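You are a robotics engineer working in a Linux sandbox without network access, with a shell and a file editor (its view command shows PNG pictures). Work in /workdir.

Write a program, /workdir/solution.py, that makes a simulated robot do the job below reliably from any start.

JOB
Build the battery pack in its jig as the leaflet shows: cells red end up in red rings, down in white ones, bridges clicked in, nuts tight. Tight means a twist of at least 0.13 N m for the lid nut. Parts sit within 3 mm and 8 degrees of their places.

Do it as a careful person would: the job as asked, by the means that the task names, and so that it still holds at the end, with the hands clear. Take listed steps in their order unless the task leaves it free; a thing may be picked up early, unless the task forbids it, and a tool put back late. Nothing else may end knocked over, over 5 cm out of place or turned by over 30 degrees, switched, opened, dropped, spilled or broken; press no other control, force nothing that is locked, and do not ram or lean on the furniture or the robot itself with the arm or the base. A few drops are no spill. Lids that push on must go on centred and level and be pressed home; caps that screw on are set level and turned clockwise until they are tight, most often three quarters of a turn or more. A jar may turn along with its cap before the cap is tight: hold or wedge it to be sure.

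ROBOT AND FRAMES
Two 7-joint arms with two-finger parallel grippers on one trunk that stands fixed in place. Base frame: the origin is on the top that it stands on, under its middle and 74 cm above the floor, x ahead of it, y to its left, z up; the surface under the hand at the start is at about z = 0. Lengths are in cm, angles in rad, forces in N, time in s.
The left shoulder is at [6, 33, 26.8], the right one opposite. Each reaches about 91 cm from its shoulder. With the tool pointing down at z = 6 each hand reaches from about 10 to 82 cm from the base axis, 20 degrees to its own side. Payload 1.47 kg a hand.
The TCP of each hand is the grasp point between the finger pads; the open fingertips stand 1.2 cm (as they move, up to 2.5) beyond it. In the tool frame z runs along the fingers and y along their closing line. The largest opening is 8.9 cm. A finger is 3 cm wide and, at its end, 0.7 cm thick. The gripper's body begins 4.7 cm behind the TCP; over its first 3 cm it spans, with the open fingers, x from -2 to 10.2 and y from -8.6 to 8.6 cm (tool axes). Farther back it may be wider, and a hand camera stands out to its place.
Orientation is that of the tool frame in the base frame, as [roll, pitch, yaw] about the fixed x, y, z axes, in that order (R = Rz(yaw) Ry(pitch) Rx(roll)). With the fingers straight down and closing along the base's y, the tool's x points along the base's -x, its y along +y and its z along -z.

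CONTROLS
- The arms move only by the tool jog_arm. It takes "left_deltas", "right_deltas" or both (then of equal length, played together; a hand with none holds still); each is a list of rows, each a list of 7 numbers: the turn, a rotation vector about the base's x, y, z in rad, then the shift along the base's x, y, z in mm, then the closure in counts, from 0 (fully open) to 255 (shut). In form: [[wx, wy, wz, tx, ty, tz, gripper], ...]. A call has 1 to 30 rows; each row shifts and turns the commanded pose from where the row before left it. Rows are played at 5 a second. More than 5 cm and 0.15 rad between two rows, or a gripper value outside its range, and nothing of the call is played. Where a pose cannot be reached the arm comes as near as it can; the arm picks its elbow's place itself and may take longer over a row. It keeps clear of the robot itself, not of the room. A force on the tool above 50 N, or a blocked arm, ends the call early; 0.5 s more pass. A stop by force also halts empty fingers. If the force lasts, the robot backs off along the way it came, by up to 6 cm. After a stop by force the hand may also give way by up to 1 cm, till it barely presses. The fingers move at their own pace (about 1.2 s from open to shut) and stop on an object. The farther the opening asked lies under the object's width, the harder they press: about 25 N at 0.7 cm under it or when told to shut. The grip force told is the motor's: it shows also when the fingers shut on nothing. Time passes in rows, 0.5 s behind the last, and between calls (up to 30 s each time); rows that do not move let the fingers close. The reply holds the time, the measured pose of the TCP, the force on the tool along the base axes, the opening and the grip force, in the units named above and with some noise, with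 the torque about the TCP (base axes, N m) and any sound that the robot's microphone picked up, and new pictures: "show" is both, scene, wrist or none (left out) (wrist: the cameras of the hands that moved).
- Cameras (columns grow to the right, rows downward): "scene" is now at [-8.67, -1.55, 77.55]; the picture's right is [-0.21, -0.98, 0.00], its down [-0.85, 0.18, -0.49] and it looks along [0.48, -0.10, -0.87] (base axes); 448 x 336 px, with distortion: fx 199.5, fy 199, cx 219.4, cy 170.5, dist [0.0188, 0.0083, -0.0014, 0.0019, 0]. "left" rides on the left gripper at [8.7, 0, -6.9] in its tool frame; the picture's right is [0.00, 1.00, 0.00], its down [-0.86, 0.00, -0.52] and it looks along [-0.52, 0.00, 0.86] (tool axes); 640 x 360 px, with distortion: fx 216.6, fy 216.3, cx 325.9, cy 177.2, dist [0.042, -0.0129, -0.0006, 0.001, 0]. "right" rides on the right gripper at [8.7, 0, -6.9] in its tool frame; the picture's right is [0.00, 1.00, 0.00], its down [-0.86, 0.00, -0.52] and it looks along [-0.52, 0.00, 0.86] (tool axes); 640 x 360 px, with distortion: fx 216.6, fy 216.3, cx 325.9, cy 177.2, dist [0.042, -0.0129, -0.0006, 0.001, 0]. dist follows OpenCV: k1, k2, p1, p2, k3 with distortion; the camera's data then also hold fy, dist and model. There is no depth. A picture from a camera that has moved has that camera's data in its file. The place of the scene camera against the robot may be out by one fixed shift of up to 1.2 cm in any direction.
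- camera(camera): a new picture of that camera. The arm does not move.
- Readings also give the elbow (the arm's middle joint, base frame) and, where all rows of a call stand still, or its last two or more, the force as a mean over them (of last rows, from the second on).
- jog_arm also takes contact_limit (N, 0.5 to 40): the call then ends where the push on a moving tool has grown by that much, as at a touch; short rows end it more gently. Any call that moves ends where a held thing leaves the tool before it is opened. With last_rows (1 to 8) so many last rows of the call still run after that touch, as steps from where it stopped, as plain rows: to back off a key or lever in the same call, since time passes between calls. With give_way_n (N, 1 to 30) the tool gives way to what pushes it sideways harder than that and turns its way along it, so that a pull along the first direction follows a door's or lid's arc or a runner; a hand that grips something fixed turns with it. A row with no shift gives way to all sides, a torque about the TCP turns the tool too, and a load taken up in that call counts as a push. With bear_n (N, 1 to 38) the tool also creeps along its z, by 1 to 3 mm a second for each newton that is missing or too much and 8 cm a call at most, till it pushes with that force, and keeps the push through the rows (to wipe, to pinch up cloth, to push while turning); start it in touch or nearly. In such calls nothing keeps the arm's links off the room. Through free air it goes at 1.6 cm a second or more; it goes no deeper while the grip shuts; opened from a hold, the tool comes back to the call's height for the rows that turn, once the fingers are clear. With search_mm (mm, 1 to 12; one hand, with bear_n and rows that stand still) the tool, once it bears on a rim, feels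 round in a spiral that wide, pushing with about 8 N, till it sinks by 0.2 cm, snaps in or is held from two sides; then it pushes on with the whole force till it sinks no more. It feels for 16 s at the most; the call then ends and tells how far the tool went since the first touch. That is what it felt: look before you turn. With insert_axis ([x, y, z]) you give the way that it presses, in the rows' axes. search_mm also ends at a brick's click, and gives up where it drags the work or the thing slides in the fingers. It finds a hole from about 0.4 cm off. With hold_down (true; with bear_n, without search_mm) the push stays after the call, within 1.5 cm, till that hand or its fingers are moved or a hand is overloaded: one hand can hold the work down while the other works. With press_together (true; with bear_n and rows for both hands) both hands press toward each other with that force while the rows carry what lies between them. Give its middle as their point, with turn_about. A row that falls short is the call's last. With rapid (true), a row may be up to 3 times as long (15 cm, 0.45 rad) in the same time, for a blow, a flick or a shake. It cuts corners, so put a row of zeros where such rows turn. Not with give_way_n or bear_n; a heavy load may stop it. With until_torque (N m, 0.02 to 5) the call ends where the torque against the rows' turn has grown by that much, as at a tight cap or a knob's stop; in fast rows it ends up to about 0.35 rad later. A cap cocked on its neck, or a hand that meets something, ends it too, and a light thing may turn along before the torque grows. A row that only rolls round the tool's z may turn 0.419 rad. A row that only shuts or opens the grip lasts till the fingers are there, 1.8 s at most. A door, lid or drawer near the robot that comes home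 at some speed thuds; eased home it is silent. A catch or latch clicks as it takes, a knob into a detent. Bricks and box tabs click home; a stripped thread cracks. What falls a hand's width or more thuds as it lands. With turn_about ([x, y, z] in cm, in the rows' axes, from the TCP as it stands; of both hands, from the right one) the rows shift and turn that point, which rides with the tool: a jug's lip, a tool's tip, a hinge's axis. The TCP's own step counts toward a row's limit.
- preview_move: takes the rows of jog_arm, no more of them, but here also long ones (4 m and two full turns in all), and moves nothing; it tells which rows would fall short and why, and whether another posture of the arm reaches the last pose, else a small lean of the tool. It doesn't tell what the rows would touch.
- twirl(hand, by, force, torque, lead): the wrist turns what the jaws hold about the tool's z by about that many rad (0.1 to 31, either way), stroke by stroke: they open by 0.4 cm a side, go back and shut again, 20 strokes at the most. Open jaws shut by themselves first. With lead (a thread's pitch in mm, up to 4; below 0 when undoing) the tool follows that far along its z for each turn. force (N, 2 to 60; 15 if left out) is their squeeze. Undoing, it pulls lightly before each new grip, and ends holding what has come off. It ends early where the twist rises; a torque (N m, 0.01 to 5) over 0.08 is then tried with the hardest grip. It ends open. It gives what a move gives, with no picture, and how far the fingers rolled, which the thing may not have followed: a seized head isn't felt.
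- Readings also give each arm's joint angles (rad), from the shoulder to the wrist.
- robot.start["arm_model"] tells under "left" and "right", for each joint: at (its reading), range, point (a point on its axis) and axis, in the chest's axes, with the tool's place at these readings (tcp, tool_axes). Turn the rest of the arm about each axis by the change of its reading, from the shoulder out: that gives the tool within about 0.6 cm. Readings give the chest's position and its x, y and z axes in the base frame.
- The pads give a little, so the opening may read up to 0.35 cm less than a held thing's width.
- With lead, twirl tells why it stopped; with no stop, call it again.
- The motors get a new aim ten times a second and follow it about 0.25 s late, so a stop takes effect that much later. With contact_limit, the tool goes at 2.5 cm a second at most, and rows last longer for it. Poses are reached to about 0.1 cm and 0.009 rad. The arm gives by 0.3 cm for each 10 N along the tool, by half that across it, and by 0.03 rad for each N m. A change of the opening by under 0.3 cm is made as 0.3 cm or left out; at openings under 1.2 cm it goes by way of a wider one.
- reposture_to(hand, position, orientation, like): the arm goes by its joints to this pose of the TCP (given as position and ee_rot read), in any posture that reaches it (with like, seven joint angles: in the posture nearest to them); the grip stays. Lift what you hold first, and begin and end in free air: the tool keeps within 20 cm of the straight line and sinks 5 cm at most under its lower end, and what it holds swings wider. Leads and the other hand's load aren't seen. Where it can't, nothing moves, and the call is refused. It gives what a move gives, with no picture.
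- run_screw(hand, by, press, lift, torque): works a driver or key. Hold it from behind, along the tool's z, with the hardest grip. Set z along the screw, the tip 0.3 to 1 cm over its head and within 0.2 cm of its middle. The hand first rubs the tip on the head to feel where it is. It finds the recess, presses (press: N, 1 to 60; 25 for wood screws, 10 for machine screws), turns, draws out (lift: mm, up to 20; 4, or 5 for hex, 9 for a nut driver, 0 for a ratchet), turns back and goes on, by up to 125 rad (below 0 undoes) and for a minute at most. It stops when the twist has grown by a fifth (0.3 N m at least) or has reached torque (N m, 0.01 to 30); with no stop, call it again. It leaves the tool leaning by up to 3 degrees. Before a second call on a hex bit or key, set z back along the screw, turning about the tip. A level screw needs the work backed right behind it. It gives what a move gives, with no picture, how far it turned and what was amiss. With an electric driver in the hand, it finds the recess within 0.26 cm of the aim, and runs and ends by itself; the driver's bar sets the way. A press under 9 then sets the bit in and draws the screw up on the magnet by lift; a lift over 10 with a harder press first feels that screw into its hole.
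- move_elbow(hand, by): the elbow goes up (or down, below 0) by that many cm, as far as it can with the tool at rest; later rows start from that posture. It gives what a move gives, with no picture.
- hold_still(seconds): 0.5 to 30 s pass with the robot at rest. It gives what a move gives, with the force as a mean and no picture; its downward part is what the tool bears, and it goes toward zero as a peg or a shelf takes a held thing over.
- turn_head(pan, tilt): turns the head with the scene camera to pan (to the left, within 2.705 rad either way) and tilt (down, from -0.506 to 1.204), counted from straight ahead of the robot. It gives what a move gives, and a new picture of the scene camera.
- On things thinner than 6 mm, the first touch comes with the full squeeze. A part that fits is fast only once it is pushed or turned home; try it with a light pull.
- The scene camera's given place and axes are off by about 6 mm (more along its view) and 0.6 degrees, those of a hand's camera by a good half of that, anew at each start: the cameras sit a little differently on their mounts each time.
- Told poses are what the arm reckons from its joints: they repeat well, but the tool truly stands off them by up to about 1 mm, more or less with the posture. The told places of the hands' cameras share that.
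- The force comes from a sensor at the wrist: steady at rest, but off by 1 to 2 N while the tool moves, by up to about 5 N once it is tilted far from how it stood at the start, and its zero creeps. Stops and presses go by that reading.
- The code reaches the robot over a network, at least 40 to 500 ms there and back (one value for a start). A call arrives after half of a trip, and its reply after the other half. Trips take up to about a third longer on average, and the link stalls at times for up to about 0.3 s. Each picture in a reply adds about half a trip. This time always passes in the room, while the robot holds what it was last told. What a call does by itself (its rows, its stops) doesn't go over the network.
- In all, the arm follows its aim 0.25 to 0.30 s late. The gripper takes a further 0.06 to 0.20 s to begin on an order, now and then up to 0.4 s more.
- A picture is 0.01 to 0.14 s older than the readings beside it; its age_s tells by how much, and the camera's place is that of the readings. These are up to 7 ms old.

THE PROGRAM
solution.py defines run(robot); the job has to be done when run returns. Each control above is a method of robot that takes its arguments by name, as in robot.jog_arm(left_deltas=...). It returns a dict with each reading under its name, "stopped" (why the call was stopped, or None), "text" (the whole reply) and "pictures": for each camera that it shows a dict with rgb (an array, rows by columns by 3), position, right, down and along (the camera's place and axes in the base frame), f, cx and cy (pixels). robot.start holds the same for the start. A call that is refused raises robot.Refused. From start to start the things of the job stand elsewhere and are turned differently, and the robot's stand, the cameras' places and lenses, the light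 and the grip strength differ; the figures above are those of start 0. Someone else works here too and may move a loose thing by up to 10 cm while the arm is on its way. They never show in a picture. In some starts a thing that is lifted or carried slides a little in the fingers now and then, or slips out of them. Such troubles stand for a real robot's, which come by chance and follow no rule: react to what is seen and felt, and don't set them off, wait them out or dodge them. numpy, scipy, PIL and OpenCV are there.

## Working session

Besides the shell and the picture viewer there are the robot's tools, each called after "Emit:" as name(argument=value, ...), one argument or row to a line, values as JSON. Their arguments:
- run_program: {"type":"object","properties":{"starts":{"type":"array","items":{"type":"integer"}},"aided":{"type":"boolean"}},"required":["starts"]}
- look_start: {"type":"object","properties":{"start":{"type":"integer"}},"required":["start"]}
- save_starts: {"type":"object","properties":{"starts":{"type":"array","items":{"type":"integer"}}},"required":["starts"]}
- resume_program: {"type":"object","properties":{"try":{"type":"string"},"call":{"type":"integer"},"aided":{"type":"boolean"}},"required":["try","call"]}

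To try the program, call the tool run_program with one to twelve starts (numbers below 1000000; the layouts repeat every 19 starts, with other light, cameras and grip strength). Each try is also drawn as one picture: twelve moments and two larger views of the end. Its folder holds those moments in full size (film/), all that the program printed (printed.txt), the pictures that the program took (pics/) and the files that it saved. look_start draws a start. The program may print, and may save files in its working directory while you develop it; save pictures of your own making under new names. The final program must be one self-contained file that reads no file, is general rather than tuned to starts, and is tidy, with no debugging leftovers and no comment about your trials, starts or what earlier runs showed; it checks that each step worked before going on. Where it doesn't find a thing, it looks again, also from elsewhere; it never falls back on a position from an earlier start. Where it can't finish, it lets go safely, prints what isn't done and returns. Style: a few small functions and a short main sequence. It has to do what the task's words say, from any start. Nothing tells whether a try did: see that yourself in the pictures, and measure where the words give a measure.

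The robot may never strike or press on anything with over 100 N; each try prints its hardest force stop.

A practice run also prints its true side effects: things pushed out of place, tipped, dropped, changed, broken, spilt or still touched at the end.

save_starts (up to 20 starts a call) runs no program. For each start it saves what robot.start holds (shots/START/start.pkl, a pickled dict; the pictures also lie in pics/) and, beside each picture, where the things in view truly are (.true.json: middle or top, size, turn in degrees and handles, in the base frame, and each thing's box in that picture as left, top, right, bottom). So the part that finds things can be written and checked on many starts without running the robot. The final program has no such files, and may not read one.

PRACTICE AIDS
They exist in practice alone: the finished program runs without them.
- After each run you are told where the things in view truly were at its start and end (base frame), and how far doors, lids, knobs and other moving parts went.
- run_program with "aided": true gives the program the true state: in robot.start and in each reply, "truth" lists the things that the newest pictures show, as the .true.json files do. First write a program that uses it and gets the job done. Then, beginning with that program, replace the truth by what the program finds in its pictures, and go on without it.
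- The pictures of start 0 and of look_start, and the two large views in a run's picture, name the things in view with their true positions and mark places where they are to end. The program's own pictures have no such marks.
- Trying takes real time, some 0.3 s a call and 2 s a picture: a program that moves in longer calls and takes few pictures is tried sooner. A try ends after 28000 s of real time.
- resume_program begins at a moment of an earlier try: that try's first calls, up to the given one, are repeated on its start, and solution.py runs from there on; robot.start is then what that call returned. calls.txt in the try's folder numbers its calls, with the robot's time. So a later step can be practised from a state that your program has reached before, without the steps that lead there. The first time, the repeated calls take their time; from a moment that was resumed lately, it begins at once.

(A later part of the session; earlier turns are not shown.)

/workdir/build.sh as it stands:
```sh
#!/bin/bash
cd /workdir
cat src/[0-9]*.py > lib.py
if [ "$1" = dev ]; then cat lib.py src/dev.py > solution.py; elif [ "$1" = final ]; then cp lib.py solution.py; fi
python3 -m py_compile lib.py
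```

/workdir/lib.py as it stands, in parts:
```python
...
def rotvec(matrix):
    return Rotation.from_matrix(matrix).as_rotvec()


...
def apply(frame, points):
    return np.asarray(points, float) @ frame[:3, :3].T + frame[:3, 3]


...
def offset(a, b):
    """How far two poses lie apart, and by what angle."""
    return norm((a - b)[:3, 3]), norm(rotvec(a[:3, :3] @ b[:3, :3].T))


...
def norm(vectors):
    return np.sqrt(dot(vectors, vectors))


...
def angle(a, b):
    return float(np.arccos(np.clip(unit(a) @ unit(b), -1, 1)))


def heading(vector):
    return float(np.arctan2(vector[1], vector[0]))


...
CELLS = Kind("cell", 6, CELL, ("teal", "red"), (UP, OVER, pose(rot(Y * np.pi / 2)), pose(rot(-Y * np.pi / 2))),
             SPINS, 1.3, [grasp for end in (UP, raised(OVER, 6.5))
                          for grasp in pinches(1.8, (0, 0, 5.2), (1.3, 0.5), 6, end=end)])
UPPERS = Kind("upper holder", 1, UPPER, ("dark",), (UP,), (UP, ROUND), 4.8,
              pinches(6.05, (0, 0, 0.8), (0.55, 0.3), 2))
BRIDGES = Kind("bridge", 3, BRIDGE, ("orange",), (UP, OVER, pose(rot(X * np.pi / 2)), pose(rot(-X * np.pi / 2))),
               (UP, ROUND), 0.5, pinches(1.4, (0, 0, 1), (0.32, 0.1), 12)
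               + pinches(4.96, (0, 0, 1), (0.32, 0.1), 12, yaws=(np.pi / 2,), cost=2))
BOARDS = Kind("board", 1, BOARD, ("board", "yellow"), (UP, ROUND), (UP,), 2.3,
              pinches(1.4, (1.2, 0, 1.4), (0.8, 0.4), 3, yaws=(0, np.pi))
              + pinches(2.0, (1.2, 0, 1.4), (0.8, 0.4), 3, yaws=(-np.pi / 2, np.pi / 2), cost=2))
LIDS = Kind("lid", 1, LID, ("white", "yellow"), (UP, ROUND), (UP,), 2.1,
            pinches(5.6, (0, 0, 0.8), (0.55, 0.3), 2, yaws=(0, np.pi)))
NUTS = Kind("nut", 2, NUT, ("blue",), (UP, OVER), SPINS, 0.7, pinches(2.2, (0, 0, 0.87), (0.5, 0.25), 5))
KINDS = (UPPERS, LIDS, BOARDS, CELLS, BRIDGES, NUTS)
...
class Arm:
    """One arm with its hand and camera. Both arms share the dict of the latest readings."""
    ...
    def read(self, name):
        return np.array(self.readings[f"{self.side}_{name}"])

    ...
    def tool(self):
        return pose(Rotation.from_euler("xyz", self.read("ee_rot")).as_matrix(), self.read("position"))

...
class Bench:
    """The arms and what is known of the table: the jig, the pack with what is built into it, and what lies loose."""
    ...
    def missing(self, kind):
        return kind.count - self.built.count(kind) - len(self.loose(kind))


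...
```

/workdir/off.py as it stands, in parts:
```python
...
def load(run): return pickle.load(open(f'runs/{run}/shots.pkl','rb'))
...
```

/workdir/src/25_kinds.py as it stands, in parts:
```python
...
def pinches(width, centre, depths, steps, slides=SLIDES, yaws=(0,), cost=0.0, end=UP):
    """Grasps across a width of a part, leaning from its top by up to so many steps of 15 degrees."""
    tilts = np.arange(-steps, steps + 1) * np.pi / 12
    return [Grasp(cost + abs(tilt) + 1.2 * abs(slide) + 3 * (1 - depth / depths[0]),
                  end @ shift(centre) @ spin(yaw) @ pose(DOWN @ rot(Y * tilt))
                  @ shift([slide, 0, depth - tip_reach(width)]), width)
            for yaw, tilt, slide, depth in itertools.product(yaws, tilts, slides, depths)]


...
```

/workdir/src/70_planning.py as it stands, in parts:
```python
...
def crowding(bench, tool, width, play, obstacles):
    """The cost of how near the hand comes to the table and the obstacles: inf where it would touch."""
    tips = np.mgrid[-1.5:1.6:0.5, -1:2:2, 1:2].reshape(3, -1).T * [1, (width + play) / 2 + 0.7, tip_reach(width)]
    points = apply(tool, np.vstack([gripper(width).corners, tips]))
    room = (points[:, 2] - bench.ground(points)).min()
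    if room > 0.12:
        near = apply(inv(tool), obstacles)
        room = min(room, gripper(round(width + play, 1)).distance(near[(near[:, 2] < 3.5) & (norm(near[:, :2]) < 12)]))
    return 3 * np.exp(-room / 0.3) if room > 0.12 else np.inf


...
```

```bash
cd /workdir && sed -i 's/1.2 \* abs(slide)/2 * abs(slide)/' src/25_kinds.py && sed -i 's/return 3 \* np.exp(-room \/ 0.3)/return 2.5 * np.exp(-room \/ 0.25)/' src/70_planning.py && ./build.sh && OMP_NUM_THREADS=1 python3 t23.py
```

```text
1 8s
0 11s ce:l2.1/g0.3<15,15> [RELAY bridge [ 31. -15.   2.] l4.4/g2.3<15,15> to [ 26. -16.] 1s] bo:l1.3<7,0>
2 11s [HANDOVER cell [19. 25.  1.] r7.2/g3.4<0,52> g0.0 4s] br:r6.9/g2.1<15,15>
3 18s [HANDOVER cell [12. 19.  1.] r7.2/g3.4<0,45> g0.0 3s] br:l4.4/g2.1<14,0> [RELAY bridge [22. -2.  2.] l6.3/g2.3<30,30> to [36.  8.] 3s] bo:l1.7<17,0> li:l2.5<1,0> [RELAY nut [34. -3.  1.] l4.1/g1.8 to [38. 10.] 4s]
5 7s up:l1.5<9,0>
4 18s ce:r2.5/g0.3<15,15> br:r3.9/g2.0 br:r5.4/g2.0<15,0> br:l6.0<21,0> [RELAY nut [35.  8.  1.] l3.4/g1.8 to [38. -6.] 5s]
6 7s li:r3.6<1,0>
7 8s ce:l2.8/g0.3<15,15> br:l6.4/g2.1<11,15>
8 16s br:l6.0/g2.1<15,15> [RELAY nut [34. -9.  1.] r4.6/g1.8<15,15> to [38. 10.] 6s]
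9 15s ce:r3.3/g0.3<15,15> br:r3.6/g2.0 [RELAY bridge [  1. -20.   1.] r8.0/g4.3<30,30> to [36.  8.] 2s] [RELAY bridge [23. -3.  2.] r5.1/g3.8 to [36. 20.] 2s] bo:l2.6<15,0> [RELAY nut [41. -7.  1.] l8.3/g4.1<0,45> to [38. 20.] 1s]
11 11s ce:r3.6/g0.3<15,15> br:r3.2/g2.0 br:l3.6<3,0>
10 13s ce:l2.5/g0.3<15,15> [RELAY bridge [  7. -20.   1.] l6.3/g2.3<15,15> to [ 21. -16.] 2s] [RELAY bridge [ 18. -26.   1.] l6.8/g2.3<6,15> to [36.  8.] 2s]
13 9s ce:l2.3/g0.3<15,15> br:l5.3/g1.8
12 11s ce:l2.1/g0.3<15,15> br:l3.3/g2.0 [RELAY bridge [ 20. -37.   2.] l4.8/g2.3<15,15> to [36.  6.] 2s]
14 7s br:l3.9/g2.0
15 12s br:r6.8/g2.1<15,15> [RELAY nut [ 39. -13.   1.] r3.6/g1.8 to [42.  6.] 3s] [RELAY nut [ 46. -10.   1.] r5.8/g2.3<8,30> to [42. 14.] 1s]
16 9s ce:r2.6/g0.3<15,15> up:r1.7<6,0> br:l3.4/g2.0 [NONE bridge [ 15. -14.   1.] 36] bo:l0.8<8,0>
17 10s [HANDOVER bridge [ 19. -30.   1.] l12.4/g8.7<15,86> g0.0 2s] [RELAY nut [40. -4.  1.] r3.7/g1.5 to [42.  6.] 3s]
18 11s ce:l2.3/g0.3<15,15> [RELAY bridge [ 22. -24.   1.] l4.8/g2.3<8,15> to [41. 16.] 0s] [HANDOVER bridge [20. -0.  1.] l5.4/g3.6<0,45> g0.0 3s]
```

```bash
cd /workdir && cat > src/dev.py <<'E'


import pickle, time, traceback
np.set_printoptions(precision=2, suppress=True, linewidth=200)
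DEV = dict(bench=None, n=0, skip_nuts=SKIP)
def log(*a):
    b = DEV['bench']
    with open('log.txt', 'a') as f: print(f"{b.arms[0].readings['clock']:6.1f} #{DEV['n']}", *a, file=f)
NAMES = {CELLS: 'pack cell', UPPERS: 'upper cell holder', BRIDGES: 'contact bridge', BOARDS: 'protection board', LIDS: 'pack lid', NUTS: 'lid nut'}
def vs_truth(kind, frame):
    m = apply(frame, kind.shape.middle); T = DEV['bench'].arms[0].readings.get('truth') or []
    T = [t for t in T if t['name'] == NAMES[kind]]; s = f"{kind.name} {m} t{np.degrees(angle(frame[:3,2],Z)):.0f} y{np.degrees(heading(frame[:3,0])):.1f}"
    if T:
        t = min(T, key=lambda t: norm(m - t['centre'])); s += f" err {m - t['centre']} t{t['tilt']} y{t['yaw']}"
    return s
def wrap(name, after=None, before=None):
    f = globals()[name]
    def g(*a, **k):
        pre = before(*a, **k) if before else None
        try: r = f(*a, **k)
        except Trouble as e:
            log(name, 'TROUBLE', e); raise
        if after: after(r, pre, *a, **k)
        return r
    globals()[name] = g
_call = Arm.call
def call(self, control, **k):
    DEV['n'] += 1; r = _call(self, control, **k); h = [l for l in r['text'].splitlines() if l.startswith('heard') or 'since the first' in l]
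    if r.get('stopped') or h or control in ('reposture_to', 'twirl'):
        log('   ', self.side, control, {a: b for a, b in k.items() if a in ('contact_limit', 'bear_n', 'search_mm')}, str(r.get('stopped'))[:70], *h, self.tool[:3, 3], 'F', self.read('ft_force'), 'w', self.width)
    return r
Arm.call = call
_init = Bench.__init__
def init(self, robot): _init(self, robot); DEV['bench'] = self
Bench.__init__ = init
def keep(view, _, bench, arm):
    st = dict(pic=arm.readings['pictures'][arm.side], mount=arm.mount, grey=view.grey, tool=arm.tool, width=arm.width, side=arm.side, jig=bench.jig, pack=bench.pack,
              stack=bench.stack and bench.stack.solids, parts=[(p.kind.name, p.frame) for p in bench.parts], load=arm.load and (arm.load.kind.name, arm.load.frame), truth=arm.readings.get('truth'))
    st['pic'] = dict(st['pic'], rgb=cv2.imencode('.jpg', st['pic']['rgb'], [1, 97, cv2.IMWRITE_JPEG_SAMPLING_FACTOR, cv2.IMWRITE_JPEG_SAMPLING_FACTOR_444])[1])
    pickle.dump(st, open(f"v{DEV['n']}.pkl", 'wb'))
wrap('picture', keep)
_fit, _col = fit, colouring
def fit(*a, **k):
    r = _fit(*a, **k); DEV['sup'] = DEV.get('sup', [])[-3:] + [round(r[1], 2)]; return r
def colouring(*a, **k):
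    DEV['col'] = _col(*a, **k); return DEV['col']
def lean(T): return round(np.degrees(angle(T[:3, 2], -Z)))
def desc(m): return m and f"{m.arm.side} cost {m.cost:.1f} g{m.grasp.cost:.1f} w{m.grasp.width} lean {lean(m.part.frame@m.turn@m.grasp.frame)},{lean(m.goal@m.grasp.frame)} yaw {np.degrees(heading((m.part.frame@m.turn@m.grasp.frame)[:3,0])):.0f},{np.degrees(heading((m.goal@m.grasp.frame)[:3,0])):.0f} from {m.part.middle}"
wrap('calibrate', lambda r, _, b, arm, v: log('calibrate', arm.side, r, b.pack[:2, 3], f'{np.degrees(heading(b.pack[:3,0])):.2f}', arm.mount[:3, 3], np.degrees(rotvec(arm.mount[:3, :3]))))
wrap('spot', lambda r, old, b, v: [log('spot', len(v), 'missing', [k.name for k in KINDS if b.missing(k)])] + [log('   new', vs_truth(p.kind, p.frame).split(' err')[0]) for p in b.parts if p not in old], lambda b, v: list(b.parts))
wrap('plan', lambda r, *a: log('plan', desc(r)))
wrap('plan_handover', lambda r, *a: log('plan_handover', desc(r[0])))
wrap('refresh', lambda r, old, b, arm, p: log('refresh', r, np.round(offset(old, p.frame), 2), DEV['sup'], vs_truth(p.kind, p.frame)), lambda b, arm, p: p.frame)
wrap('grip', lambda r, _, arm, *a: log('grip', arm.width))
wrap('inspect', lambda r, old, b, arm: log('inspect', (arm.load.frame - old)[:3, 3], np.degrees(rotvec(arm.load.frame[:3, :3] @ old[:3, :3].T)), DEV['sup'][-1], vs_truth(arm.load.kind, arm.held)), lambda b, arm: arm.load.frame)
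wrap('line_up', lambda r, old, b, arm, seat: log('line_up pack', b.pack[:2, 3], f'{np.degrees(heading(b.pack[:3,0])):.2f}', DEV['sup'][-1], 'resid', (arm.held - b.pack @ seat)[:2, 3]), lambda b, arm, seat: b.pack)
wrap('lower', lambda r, *a: log(f'lower {r:.2f}'))
wrap('confirm', lambda r, _, b, arm, kind, seat: log('CONFIRMED', DEV['sup'][-1], round(DEV['col'], 2), vs_truth(kind, b.pack @ seat)))
for name in ('set_down', 'hand_over', 'recover', 'search'): wrap(name, before=lambda *a, name=name: log(name))
wrap('attempt'); wrap('travel')
if DEV['skip_nuts']:
    _seats = seats
    def seats(c): return _seats(c)[:-2]
_run = run
def run(robot):
    t0 = time.time()
    try: _run(robot)
    except Exception: log(traceback.format_exc()); print(traceback.format_exc()[-600:])
    print('real', round(time.time() - t0), 'built', len(DEV['bench'].built))
E
cat > build.sh <<'E'
#!/bin/bash
cd /workdir
cat src/[0-9]*.py > lib.py
if [ "$1" = dev ]; then (cat lib.py; sed "s/skip_nuts=SKIP/skip_nuts=${2:-0}/" src/dev.py) > solution.py; elif [ "$1" = final ]; then cp lib.py solution.py; fi
python3 -m py_compile lib.py solution.py
E
./build.sh dev 1
```

```text
(no output)
```

Emit:
run_program(
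  starts=[39,40,43,52],
  aided=true,
)

```text
start 39: the program ran to its end; ended at 268 s after 93 calls; force stops 0; side effects: none; picture: runs/013_start39/film.png
truly, at the start (base frame, cm): pack cell middle [22.2, 15.3, 4.1], turned 105.0 degrees; pack cell middle [27.3, 7.5, 4.1], turned -90.0 degrees; pack cell middle [27.3, 3.0, 4.1], turned -90.0 degrees; pack cell middle [32.8, 12.0, 4.1], turned -90.0 degrees; pack cell middle [32.8, 7.5, 4.1], turned -90.0 degrees; pack cell middle [32.8, 3.0, 4.1], turned -90.0 degrees; upper cell holder middle [43.7, 16.8, 2.1], turned -175.0 degrees; protection board middle [34.3, -26.5, 2.9], turned -90.0 degrees; pack lid middle [42.1, -33.9, 1.5], turned -96.0 degrees; contact bridge middle [23.5, -17.4, 1.5], turned 42.0 degrees; contact bridge middle [7.5, -14.4, 0.7], turned -129.0 degrees; contact bridge middle [29.1, -35.0, 1.5], turned -28.0 degrees; lid nut middle [42.9, -6.2, 1.5], turned 158.0 degrees; lid nut middle [44.2, -15.9, 1.5], turned 116.0 degrees; lower cell holder middle [33.5, -9.5, 6.1], turned -90.0 degrees; battery assembly jig middle [33.5, -9.5, 1.1], turned -90.0 degrees
truly, at the end (base frame, cm): pack cell middle [35.3, -9.4, 4.5], turned 77.0 degrees; pack cell middle [31.8, -6.9, 4.5], turned -90.0 degrees; pack cell middle [35.3, -6.9, 4.5], turned -90.0 degrees; pack cell middle [31.8, -9.4, 4.5], turned -91.0 degrees; pack cell middle [31.7, -12.1, 4.5], turned -113.0 degrees; pack cell middle [35.3, -12.1, 4.5], turned -105.0 degrees; upper cell holder middle [43.7, 16.8, 2.1], turned -175.0 degrees; protection board middle [34.3, -26.5, 2.9], turned -90.0 degrees; pack lid middle [42.1, -33.9, 1.5], turned -96.0 degrees; contact bridge middle [23.5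, -17.4, 1.5], turned 42.0 degrees; contact bridge middle [7.5, -14.4, 0.7], turned -129.0 degrees; contact bridge middle [29.1, -35.0, 1.5], turned -28.0 degrees; lid nut middle [42.9, -6.2, 1.5], turned 158.0 degrees; lid nut middle [44.2, -15.9, 1.5], turned 116.0 degrees; red work t-shirt middle [32.7, -56.2, 4.4], its own corners (two of the hem, then the upper outer ends) [[23.4, -57.0, 0.3], [33.7, -54.4, 0.2], [24.6, -68.7, 1.2], [25.9, -50.3, 0.1]], the middle of its top edge [43.6, -59.3, 0.4], 12% lying open
Trying again: a cell is not in the hand as it was.
Trying again: stopped in row 4 (left hand): the held thing left the tool; the commanded pose is now the measured one.
Stopped because there is no place to set a upper holder down. Not fitted: upper holder, lid, board, bridge, nut.
real 538 built 6

start 40: the program ran to its end; ended at 240 s after 77 calls; force stops 0; side effects: none; picture: runs/013_start40/film.png
truly, at the start (base frame, cm): pack cell middle [19.0, 25.0, 0.9], turned 0.0 degrees; pack cell middle [22.3, 7.5, 4.1], turned -90.0 degrees; pack cell middle [22.3, 3.0, 4.1], turned -90.0 degrees; pack cell middle [27.8, 12.0, 4.1], turned -90.0 degrees; pack cell middle [27.8, 7.5, 4.1], turned -90.0 degrees; pack cell middle [27.8, 3.0, 4.1], turned -90.0 degrees; upper cell holder middle [37.4, 18.3, 2.1], turned -98.0 degrees; protection board middle [29.5, -38.3, 1.9], turned 93.0 degrees; pack lid middle [36.5, -26.5, 1.5], turned -90.0 degrees; contact bridge middle [19.9, -22.8, 1.5], turned -166.0 degrees; contact bridge middle [8.8, -13.7, 0.7], turned 134.0 degrees; contact bridge middle [24.4, -37.0, 1.5], turned 77.0 degrees; lid nut middle [34.6, -1.2, 1.5], turned -77.0 degrees; lid nut middle [35.1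, -16.2, 1.5], turned -151.0 degrees; battery pack leaflet middle [55.8, -6.2, 13.3], turned -97.0 degrees; lower cell holder middle [28.5, -9.5, 6.1], turned -90.0 degrees
truly, at the end (base frame, cm): pack cell middle [19.0, 25.0, 0.9], turned 0.0 degrees; pack cell middle [26.8, -6.9, 4.5], turned -90.0 degrees; pack cell middle [30.3, -6.9, 4.5], turned -90.0 degrees; pack cell middle [26.8, -9.4, 4.5], turned -93.0 degrees; pack cell middle [26.7, -12.1, 4.5], turned -90.0 degrees; pack cell middle [27.8, 3.0, 4.1], turned -90.0 degrees; upper cell holder middle [37.4, 18.3, 2.1], turned -98.0 degrees; protection board middle [29.5, -38.3, 1.9], turned 93.0 degrees; pack lid middle [36.5, -26.5, 1.5], turned -90.0 degrees; contact bridge middle [19.9, -22.8, 1.5], turned -166.0 degrees; contact bridge middle [8.8, -13.7, 0.7], turned 134.0 degrees; contact bridge middle [24.4, -37.0, 1.5], turned 77.0 degrees; lid nut middle [34.6, -1.2, 1.5], turned -77.0 degrees; lid nut middle [35.1, -16.2, 1.5], turned -151.0 degrees; red work t-shirt middle [27.7, -56.2, 4.4], its own corners (two of the hem, then the upper outer ends) [[18.4, -57.0, 0.3], [28.7, -54.4, 0.2], [19.6, -68.7, 1.2], [20.9, -50.3, 0.1]], the middle of its top edge [38.6, -59.4, 0.4], 12% lying open; yellow bench cloth middle [48.8, 59.5, 2.4], its own corners [[55.2, 62.3, 0.2], [55.7, 53.5, 2.1], [42.9, 52.1, 1.4], [55.3, 70.6, 0.1]], 17% lying open
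Trying again: the arm fell short of a pose.
Trying again: the arm fell short of a pose.
Trying again: the arm fell short of a pose.
Trying again: the arm fell short of a pose.
Trying again: the arm fell short of a pose.
Trying again: the arm fell short of a pose.
Trying again: the arm fell short of a pose.
Trying again: the arm fell short of a pose.
Stopped because a cell could not be fitted. Not fitted: upper holder, lid, board, cell, bridge, nut.
real 467 built 4

start 43: the program ran to its end; ended at 554 s after 193 calls; force stops 0; side effects: none; picture: runs/013_start43/film.png
truly, at the start (base frame, cm): pack cell middle [24.0, 11.6, 4.1], turned -124.0 degrees; pack cell middle [27.3, 7.5, 4.1], turned -90.0 degrees; pack cell middle [27.3, 3.0, 4.1], turned -90.0 degrees; pack cell middle [32.8, 12.0, 4.1], turned -90.0 degrees; pack cell middle [32.8, 7.5, 4.1], turned -90.0 degrees; pack cell middle [32.8, 3.0, 4.1], turned -90.0 degrees; upper cell holder middle [37.6, 20.7, 2.0], turned 150.0 degrees; protection board middle [34.3, -26.5, 2.9], turned -90.0 degrees; pack lid middle [43.2, -25.6, 1.5], turned -63.0 degrees; contact bridge middle [24.4, -16.9, 1.5], turned -84.0 degrees; contact bridge middle [25.9, -21.6, 1.5], turned -100.0 degrees; contact bridge middle [24.5, -10.6, 1.5], turned 74.0 degrees; lid nut middle [43.8, -5.1, 1.5], turned 162.0 degrees; lid nut middle [42.3, -14.7, 1.5], turned 101.0 degrees; lower cell holder middle [33.5, -9.5, 6.1], turned -90.0 degrees; battery assembly jig middle [33.5, -9.5, 1.1], turned -90.0 degrees
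truly, at the end (base frame, cm): pack cell middle [35.3, -9.6, 4.5], turned -142.0 degrees; pack cell middle [35.3, -7.0, 4.5], turned -83.0 degrees; pack cell middle [35.3, -12.2, 4.5], turned -105.0 degrees; upper cell holder middle [33.6, -9.6, 8.0], turned 90.0 degrees; protection board middle [33.6, -9.6, 10.3], turned -90.0 degrees; pack lid middle [33.5, -9.6, 10.1], turned -90.0 degrees; lid nut middle [43.8, -5.1, 1.5], turned 162.0 degrees; lid nut middle [42.3, -14.7, 1.5], turned 101.0 degrees; red work t-shirt middle [32.7, -56.2, 4.4], its own corners (two of the hem, then the upper outer ends) [[23.3, -57.0, 0.3], [33.7, -54.4, 0.2], [24.6, -68.7, 1.2], [25.9, -50.3, 0.1]], the middle of its top edge [43.6, -59.4, 0.4], 12% lying open
Trying again: a bridge did not go into its place.
The pack is built.
real 1433 built 12

start 52: the program ran to its end; ended at 409 s after 159 calls; force stops 0; side effects: none; picture: runs/013_start52/film.png
truly, at the start (base frame, cm): pack cell middle [23.4, 14.7, 4.1], turned -96.0 degrees; pack cell middle [27.3, 12.5, 4.1], turned -90.0 degrees; pack cell middle [27.3, 8.0, 4.1], turned -90.0 degrees; pack cell middle [32.8, 17.0, 4.1], turned -90.0 degrees; pack cell middle [32.8, 12.5, 4.1], turned -90.0 degrees; pack cell middle [32.8, 8.0, 4.1], turned -90.0 degrees; upper cell holder middle [39.6, 17.8, 2.1], turned 88.0 degrees; protection board middle [34.3, -21.5, 2.9], turned -90.0 degrees; pack lid middle [35.7, -32.6, 1.5], turned 180.0 degrees; contact bridge middle [26.8, -4.3, 1.5], turned -155.0 degrees; contact bridge middle [27.3, -19.7, 1.5], turned -90.0 degrees; contact bridge middle [28.4, -24.6, 1.5], turned -9.0 degrees; lid nut middle [44.6, -1.5, 1.5], turned -8.0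 degrees; lid nut middle [41.7, -7.1, 1.5], turned -90.0 degrees; lower cell holder middle [33.5, -4.5, 6.1], turned -90.0 degrees; battery assembly jig middle [33.5, -4.5, 1.1], turned -90.0 degrees
truly, at the end (base frame, cm): pack cell middle [35.3, -4.6, 4.5], turned -90.0 degrees; pack cell middle [31.8, -7.2, 4.5], turned -109.0 degrees; pack cell middle [31.8, -4.6, 4.5], turned -105.0 degrees; pack cell middle [31.8, -2.0, 4.5], turned -105.0 degrees; pack cell middle [35.3, -7.2, 4.5], turned -111.0 degrees; upper cell holder middle [33.6, -4.6, 8.0], turned 90.0 degrees; protection board middle [33.6, -4.6, 10.3], turned -90.0 degrees; pack lid middle [33.6, -4.6, 10.1], turned -90.0 degrees; contact bridge middle [33.6, -7.2, 8.4], turned -90.0 degrees; contact bridge middle [33.6, -4.6, 8.4], turned -90.0 degrees; contact bridge middle [33.6, -2.0, 8.4], turned 90.0 degrees; lid nut middle [44.6, -1.5, 1.5], turned -8.0 degrees; lid nut middle [41.7, -7.1, 1.5], turned -90.0 degrees; red work t-shirt middle [32.7, -51.2, 4.4], its own corners (two of the hem, then the upper outer ends) [[23.3, -52.0, 0.3], [33.7, -49.4, 0.2], [24.6, -63.7, 1.2], [25.9, -45.3, 0.1]], the middle of its top edge [43.6, -54.4, 0.4], 12% lying open
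Trying again: a bridge is not in the hand as it was.
The pack is built.
real 886 built 12
```

```bash
cd /workdir; grep -v "new \|^.*spot" runs/013_start52/log.txt | sed 's/the force on the tool changed by as much as was asked/TOUCH/; s/stopped in row [0-9]* ([a-z]* hand): //; s/jog_arm //' | cut -c1-190 | awk 'NR<=18 || NR>50'
```

```text
  20.4 #5 calibrate right True [33.39 -4.46] -89.82 [-0.06 -0.08 -0.12] [0.01 0.05 0.13]
  39.5 #9 calibrate left True [33.4  -4.61] -90.08 [-0.07  0.35 -0.59] [-0.17  0.18  0.08]
  39.5 #9 search
  39.5 #9 plan left cost 0.2 g0.0 w1.8 lean 0,0 yaw 45,30 from [32.71 12.44  4.05]
  60.7 #10 refresh True [0.04 0.  ] [0.34, 0.2, 0.24, 0.23] cell [32.73 12.4   4.05] t0 y-89.8 err [-0.07 -0.1  -0.05] t0 y-90.0
  67.7 #13 grip 1.81
  71.9 #15 inspect [-0.02 -0.02 -0.01] [ 0.08 -0.32  0.  ] 0.88 cell [31.66 -2.11 16.71] t0 y-150.1 err [-0.14 -0.01  0.01] t1 y-105.0
  74.6 #17 line_up pack [33.38 -4.57] -90.12 0.77 resid [ 0.03 -0.03]
  78.1 #18     left {'contact_limit': 7} the force on the tool changed by as muc [31.64 -2.06  7.59] F [-0.3  0.7  0.7] w 1.81
  78.1 #18 lower 0.00
  81.0 #20 CONFIRMED 0.8 0.8 cell [31.63 -1.97  4.45] t0 y-90.1 err [-0.07  0.03 -0.05] t0 y-105.0
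  81.0 #20 plan left cost 0.5 g0.0 w1.8 lean 0,0 yaw 105,90 from [32.73 16.94  4.05]
  85.5 #21 refresh True [0.12 0.  ] [0.8, 0.81, 0.81, 0.83] cell [32.77 16.82  4.05] t180 y-90.2 err [-0.03 -0.18 -0.05] t180 y-90.0
  91.6 #24 grip 1.83
  96.2 #26 inspect [0.02 0.01 0.19] [-0.03 -0.39 -0.  ] 0.64 cell [31.63 -4.51 16.56] t180 y-90.0 err [-0.07 -0.11 -0.24] t180 y-105.0
  98.0 #27 line_up pack [33.41 -4.64] -89.98 0.7 resid [0.   0.01]
 101.5 #28     left {'contact_limit': 7} the force on the tool changed by as muc [31.73 -4.79  7.62] F [-0.2  0.5  0.4] w 1.83
 101.5 #28 lower -0.20
 199.7 #73     left {'bear_n': 9, 'search_mm': 4} it sank and bears again, or is held from the left tool went since the first touch: [-0.11, 0.06, -1.13] [35.23 -7.21  7.62] F [0.6 0.8 1. ] 
 201.0 #74     left {'contact_limit': 7} the force on the tool changed by as much [35.24 -7.23  7.62] F [0.2 0.7 0.8] w 1.81
 201.0 #74 lower -0.08
 204.2 #76 CONFIRMED 0.57 0.87 cell [35.18 -7.18  4.45] t180 y-89.7 err [-0.02  0.02 -0.05] t180 y-112.0
 204.2 #76 plan left cost 1.5 g0.0 w6.05 lean 0,0 yaw -92,-90 from [39.5  17.69  2.05]
 208.0 #77 refresh True [0.03 0.  ] [0.57, 0.91, 0.91, 0.91] upper holder [39.5  17.72  2.05] t0 y87.9 err [-0.1  -0.08 -0.05] t0 y88.0
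 215.4 #81 grip 6.08
 220.6 #83 inspect [ 0.    0.09 -0.04] [ 0.04  0.05 -0.07] 0.81 upper holder [26.24 -4.65 14.88] t0 y90.1 err [-0.16 -0.05 -0.02] t0 y90.0
 222.3 #84 line_up pack [33.44 -4.65] -89.95 0.57 resid [0.04 0.02]
 228.7 #85     left {'contact_limit': 7} the force on the tool changed by as muc [33.56 -4.63  9.17] F [-0.2  0.3  0.4] w 6.08
 228.7 #85 lower 0.04
 231.7 #87 CONFIRMED 0.83 0.99 upper holder [33.44 -4.65  7.95] t0 y-89.9 err [-0.06 -0.05 -0.05] t0 y90.0
 231.7 #87 plan left cost 1.8 g0.0 w1.4 lean 0,0 yaw -99,0 from [ 28.33 -24.56   1.5 ]
 235.3 #88 refresh True [0.16 0.02] [0.83, 0.82, 0.79, 0.92] bridge [ 28.27 -24.72   1.5 ] t0 y80.2 err [-0.13 -0.12  0.  ] t0 y-9.0
 243.5 #93 grip 1.4
 250.1 #95 inspect [-0.01  0.04 -0.37] [0.   0.19 0.06] 0.54 bridge [33.33 -2.08 14.53] t1 y179.9 err [ 0.13 -0.08  0.43] t1 y90.0
 251.9 #96 line_up pack [33.41 -4.68] -90.06 0.62 resid [0.05 0.02]
 253.7 #97     left {'contact_limit': 5} the force on the tool changed by as much [33.53 -2.01 11.3 ] F [-0.4  0.2  0.6] w 1.4
 253.7 #97 lower 0.81
 261.2 #99     left {'bear_n': 20, 'search_mm': 3} it sank and bears again, or is held from the left tool went since the first touch: [0.01, 0.18, -0.31] heard: snap [33.66 -1.96 10.93] F [-
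 264.1 #101 CONFIRMED 0.93 0.98 bridge [33.41 -2.08  8.4 ] t0 y-0.1 err [-0.09 -0.08  0.  ] t0 y90.0
 264.1 #101 plan left cost 4.2 g2.1 w1.4 lean 14,0 yaw 1,-0 from [ 27.21 -19.81   1.39]
 268.0 #102 refresh True [0.11 0.11] [0.93, 0.77, 0.76, 0.89] bridge [ 27.13 -19.82   1.48] t11 y1.0 err [-0.17 -0.12 -0.02] t0 y-90.0
 274.2 #105 grip 1.44
 278.6 #107 inspect TROUBLE a bridge is not in the hand as it was
 278.6 #107 line_up TROUBLE a bridge is not in the hand as it was
 278.6 #107 attempt TROUBLE a bridge is not in the hand as it was
 278.6 #107 recover
 278.6 #107 set_down
 285.9 #109     left {'contact_limit': 4} the force on the tool changed by as muc [41.1  19.24  4.49] F [-0.3  0.3  0. ] w 1.44
 290.1 #112 plan left cost 1.2 g0.0 w1.4 lean 0,0 yaw 30,-0 from [40.93 19.38  1.5 ]
 292.4 #113 refresh True [0.08 0.01] [0.0, 0.88, 0.87, 0.93] bridge [40.98 19.44  1.5 ] t0 y-149.6 err [-0.02 -0.06  0.  ] t0 y-60.0
 297.3 #115 grip 1.4
 302.3 #117 inspect [0.   0.14 0.02] [ 0.01 -0.04  0.19] 0.71 bridge [33.31 -4.8  14.11] t0 y179.9 err [-0.09 -0.1   0.01] t0 y-90.0
 304.1 #118 line_up pack [33.4  -4.64] -90.05 0.63 resid [0.05 0.02]
 306.4 #119     left {'contact_limit': 5} the force on the tool changed by as much [33.48 -4.54 11.05] F [-0.1  0.4  0. ] w 1.4
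 306.4 #119 lower 0.09
 308.2 #120     left {'bear_n': 20} None heard: snap [33.48 -4.62 10.95] F [-5.7  6.8 19.6] w 1.4
 311.8 #122 CONFIRMED 0.93 0.97 bridge [33.4  -4.64  8.4 ] t0 y-0.1 err [-0.1  -0.04  0.  ] t0 y-90.0
 311.8 #122 plan left cost 4.2 g2.0 w4.96 lean 0,0 yaw -154,-90 from [26.69 -4.32  1.5 ]
 318.7 #123 refresh True [0.07 0.  ] [0.93, 0.74, 0.86, 0.95] bridge [26.66 -4.39  1.5 ] t0 y115.4 err [-0.14 -0.09  0.  ] t0 y-155.0
 327.5 #128 grip 5.0
 332.6 #130 inspect [ 0.    0.01 -0.14] [-0.03  0.28  0.08] 0.6 bridge [33.37 -7.19 14.26] t0 y-0.2 err [ 0.07 -0.19  0.16] t0 y-90.0
 334.6 #131 line_up pack [33.46 -4.63] -90.10 0.63 resid [0.03 0.04]
 336.7 #132     left {'contact_limit': 5} the force on the tool changed by as much [33.47 -7.33 10.97] F [0.2 0.3 0. ] w 5.0
 336.7 #132 lower 0.53
 338.4 #133     left {'bear_n': 20} None heard: snap [33.58 -7.5  10.58] F [-3.9  5.6 20.7] w 5.0
 342.0 #135 CONFIRMED 0.81 0.93 bridge [33.46 -7.23  8.4 ] t0 y-0.1 err [-0.14 -0.03  0.  ] t0 y-90.0
 342.0 #135 plan left cost 1.0 g0.0 w1.4 lean 0,0 yaw 90,90 from [ 34.23 -21.49   2.9 ]
 349.1 #136 refresh True [0.14 0.01] [0.81, 0.88, 0.88, 0.92] board [ 34.25 -21.62   2.9 ] t0 y-90.1 err [-0.05 -0.12 -0.  ] t0 y-90.0
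 357.4 #141 grip 1.4
 362.5 #143 inspect [ 0.05 -0.02 -0.07] [-0.01 -0.23  0.13] 0.78 board [26.47 -4.59 14.72] t0 y-90.1 err [-0.13 -0.09  0.02] t0 y-90.0
 364.4 #144 line_up pack [33.46 -4.68] -90.04 0.6 resid [0.04 0.03]
 368.7 #145     left {'contact_limit': 7} the force on the tool changed by as muc [33.59 -5.94 12.22] F [-0.2  0.3  0.6] w 1.4
 368.7 #145 lower 0.08
 372.0 #147 CONFIRMED 0.9 0.93 board [33.46 -4.68 10.3 ] t0 y-90.0 err [-0.14 -0.08 -0.  ] t0 y-90.0
 372.0 #147 plan right cost 2.6 g0.0 w5.6 lean 0,0 yaw -0,90 from [ 35.69 -32.59   1.5 ]
 382.9 #149 refresh True [0.07 0.  ] [0.9, 0.88, 0.88, 0.87] lid [ 35.63 -32.55   1.5 ] t0 y179.6 err [-0.07  0.05  0.  ] t0 y180.0
 388.6 #151 grip 5.6
 394.4 #153 inspect [ 0.01  0.08 -0.02] [-0.09 -0.14 -0.11] 0.7 lid [26.56 -4.68 14.39] t0 y-90.2 err [-0.04  0.02 -0.01] t1 y-90.0
 397.4 #155 line_up pack [33.45 -4.57] -90.01 0.62 resid [ 0.   -0.01]
 401.6 #156     right {'contact_limit': 7} the force on the tool changed by as mu [33.45 -4.55 11.84] F [-0.4  0.   0.2] w 5.6
 401.6 #156 lower 0.05
 404.6 #158 CONFIRMED 0.85 0.98 lid [33.45 -4.57 10.1 ] t0 y-90.0 err [-0.15  0.03  0.  ] t0 y-90.0
```

```bash
cd /workdir && cat > lg.sh <<'E'
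#!/bin/bash
# lg.sh run [awk-range]
grep -v "   new \| spot " runs/$1/log.txt | sed 's/the force on the tool changed by as m[a-z ]*/TOUCH /; s/stopped in row [0-9]* ([a-z]* hand): //; s/jog_arm //; s/it sank and bears again, or is held from [a-z ]*first touch/SANK/; s/contact_limit/cl/; s/  */ /g' | cut -c1-170
E
chmod +x lg.sh; ./lg.sh 013_start39 | grep -B5 -A3 TROUBLE | grep -v "attempt TROUBLE\|line_up TROUBLE" | tail -n 42; echo; ./lg.sh 013_start40 | grep -m1 -B3 -A8 TROUBLE; echo;  ./lg.sh 013_start43 | grep -m1 -B22 -A12 TROUBLE
```

```text
 108.7 #29 lower -0.27
 112.7 #31 CONFIRMED 0.79 0.88 cell [31.76 -9.67 4.45] t180 y-89.8 err [-0.04 -0.27 -0.05] t180 y-91.0
 112.7 #31 plan left cost 0.4 g0.0 w1.8 lean 0,0 yaw 106,90 from [32.78 7.37 4.05]
 116.2 #32 refresh True [0.07 0.01] [0.79, 0.84, 0.85, 0.85] cell [32.85 7.38 4.05] t0 y-89.6 err [ 0.05 -0.12 -0.05] t0 y-90.0
 123.6 #35 grip 1.84
 128.7 #37 inspect TROUBLE a cell is not in the hand as it was
 128.7 #37 recover
 128.7 #37 set_down
 134.1 #39 left {'cl': 4} TOUCH [42.45 5.37 9.03] F [-0.3 -0.2 0.1] w 1.81
--
 245.2 #85 CONFIRMED 0.63 0.91 cell [ 35.24 -12.2 4.45] t180 y-89.7 err [-0.06 -0.1 -0.05] t180 y-105.0
 245.2 #85 plan left cost 2.1 g0.0 w6.05 lean 0,0 yaw -175,-90 from [43.63 16.66 2.05]
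 251.0 #86 refresh True [0.1 0.04] [0.63, 0.89, 0.76, 0.89] upper holder [43.66 16.69 2.14] t3 y5.2 err [-0.04 -0.11 0.04] t0 y-175.0
 260.6 #91 grip 6.08
 262.0 #92 left {} the held thing left the tool; the comman [43.54 16.72 5.19] F [ 0.2 -0.4 -0.4] w 4.16
 262.0 #92 recover
 262.0 #92 set_down
 262.0 #92 set_down TROUBLE there is no place to set a upper holder down
 262.0 #92 recover TROUBLE there is no place to set a upper holder down

 176.2 #58 plan None
 176.2 #58 plan None
 176.2 #58 plan_handover right cost 6.9 g3.4 w1.8 lean 0,52 yaw 91,93 from [19.14 24.84 0.89]
 194.0 #61 travel TROUBLE the arm fell short of a pose
 194.0 #61 attempt TROUBLE the arm fell short of a pose
 194.0 #61 recover
 195.6 #62 plan None
 195.6 #62 plan None
 195.6 #62 plan_handover right cost 6.9 g3.4 w1.8 lean 0,52 yaw 91,93 from [19.14 24.84 0.89]
 199.6 #63 travel TROUBLE the arm fell short of a pose
 199.6 #63 attempt TROUBLE the arm fell short of a pose
 199.6 #63 recover

 288.2 #104 left {'cl': 5} TOUCH [33.57 -7.01 11.01] F [0.8 0. 0.5] w 1.4
 288.2 #104 lower 0.13
 290.1 #105 left {'bear_n': 20} None heard: snap [33.58 -6.99 10.87] F [-3.4 5.4 18.5] w 1.4
 293.8 #107 CONFIRMED 0.86 0.92 bridge [33.48 -7.05 8.4 ] t0 y0.2 err [-0.02 -0.15 0. ] t0 y90.0
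 293.8 #107 plan left cost 1.3 g0.0 w1.4 lean 0,0 yaw -175,-180 from [ 24.31 -16.89 1.5 ]
 297.2 #108 refresh True [0.29 0.13] [0.51, 0.39, 0.42, 0.4] bridge [ 24.61 -16.97 1.31] t7 y5.8 err [ 0.21 -0.07 -0.19] t0 y-84.0
 304.2 #111 grip 1.4
 308.5 #113 inspect [ 0. -0.06 -0.08] [-0.01 -0.05 -0.1 ] 0.58 bridge [33.46 -9.72 14.28] t0 y0.4 err [ 0.16 -0.02 -0.12] t7 y-90.0
 313.7 #117 line_up pack [33.49 -9.64] -90.13 0.64 resid [-0.02 -0.02]
 315.8 #118 left {'cl': 5} TOUCH [33.56 -9.63 11.38] F [ 1.1 -0.1 0.3] w 1.4
 315.8 #118 lower 0.56
 334.6 #120 left {'bear_n': 20, 'search_mm': 3} None the left tool went since the first touch: [-0.01, 0.24, -0.17] [33.64 -9.45 10.77] F [ 1.2 -1.4 5.9] w 1.4
 336.7 #121 inspect [ 0. -0. 0.18] [-0. -0.42 -0.02] 0.69 bridge [33.49 -9.48 13.61] t1 y0.6 err [ 0.19 -0.08 -0.49] t1 y-90.0
 340.9 #124 line_up pack [33.48 -9.61] -89.98 0.63 resid [-0.01 -0. ]
 343.6 #125 left {'cl': 5} TOUCH [33.54 -9.6 10.98] F [ 1.1 -0.1 0.3] w 1.4
 343.6 #125 lower -0.03
 362.4 #127 left {'bear_n': 20, 'search_mm': 3} None the left tool went since the first touch: [0.17, 0.25, -0.15] [33.77 -9.52 10.79] F [-0.6 0.4 5.7] w 1.4
 364.5 #128 inspect [-0. -0.03 -0.06] [-0.01 -0.22 -0.04] 0.69 bridge [33.48 -9.67 14.06] t1 y0.4 err [ 0.18 -0.07 -0.44] t0 y-90.0
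 366.7 #129 line_up pack [33.53 -9.58] -89.87 0.64 resid [-0.03 -0. ]
 369.4 #130 left {'cl': 5} TOUCH [33.65 -9.56 10.96] F [ 0.9 -0.3 0.4] w 1.4
 369.4 #130 lower 0.01
 388.2 #132 left {'bear_n': 20, 'search_mm': 3} None the left tool went since the first touch: [0.17, 0.28, -0.14] [33.95 -9.49 10.81] F [-1.1 0.6 6.9] w 1.4
 388.2 #132 attempt TROUBLE a bridge did not go into its place
 388.2 #132 recover
 388.2 #132 set_down
 395.5 #134 left {'cl': 4} TOUCH [41.06 5.47 3.64] F [ 1.3 -0.4 0. ] w 1.4
 400.6 #137 plan left cost 1.2 g0.0 w1.4 lean 0,0 yaw -150,-180 from [40.99 5.33 1.5 ]
 403.2 #138 refresh True [0.08 0.01] [0.64, 0.73, 0.74, 0.86] bridge [41.07 5.33 1.5 ] t0 y29.3 err [0.27 0.03 0. ] t0 y-60.0
 409.7 #141 grip 1.4
 414.5 #143 inspect [ 0.01 -0.04 0.32] [-0. -0.86 -0.03] 0.82 bridge [33.44 -9.62 13.87] t1 y0.2 err [ 0.24 -0.12 -0.33] t1 y-90.0
 416.6 #144 line_up pack [33.52 -9.58] -89.89 0.63 resid [ 0.01 -0.02]
 419.2 #145 left {'cl': 5} TOUCH [33.65 -9.52 11.32] F [1.1 0.2 0.4] w 1.4
 419.2 #145 lower 0.09
 438.0 #147 left {'bear_n': 20, 'search_mm': 3} None the left tool went since the first touch: [0.01, 0.27, -0.26] [33.73 -9.45 11.02] F [ 4. -1.7 5.9] w 1.4
 440.1 #148 inspect [ 0. -0.01 0. ] [ 0. -0.1 0.03] 0.74 bridge [33.27 -9.41 13.82] t1 y0.2 err [ 0.17 -0.11 -0.38] t2 y-90.0
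```

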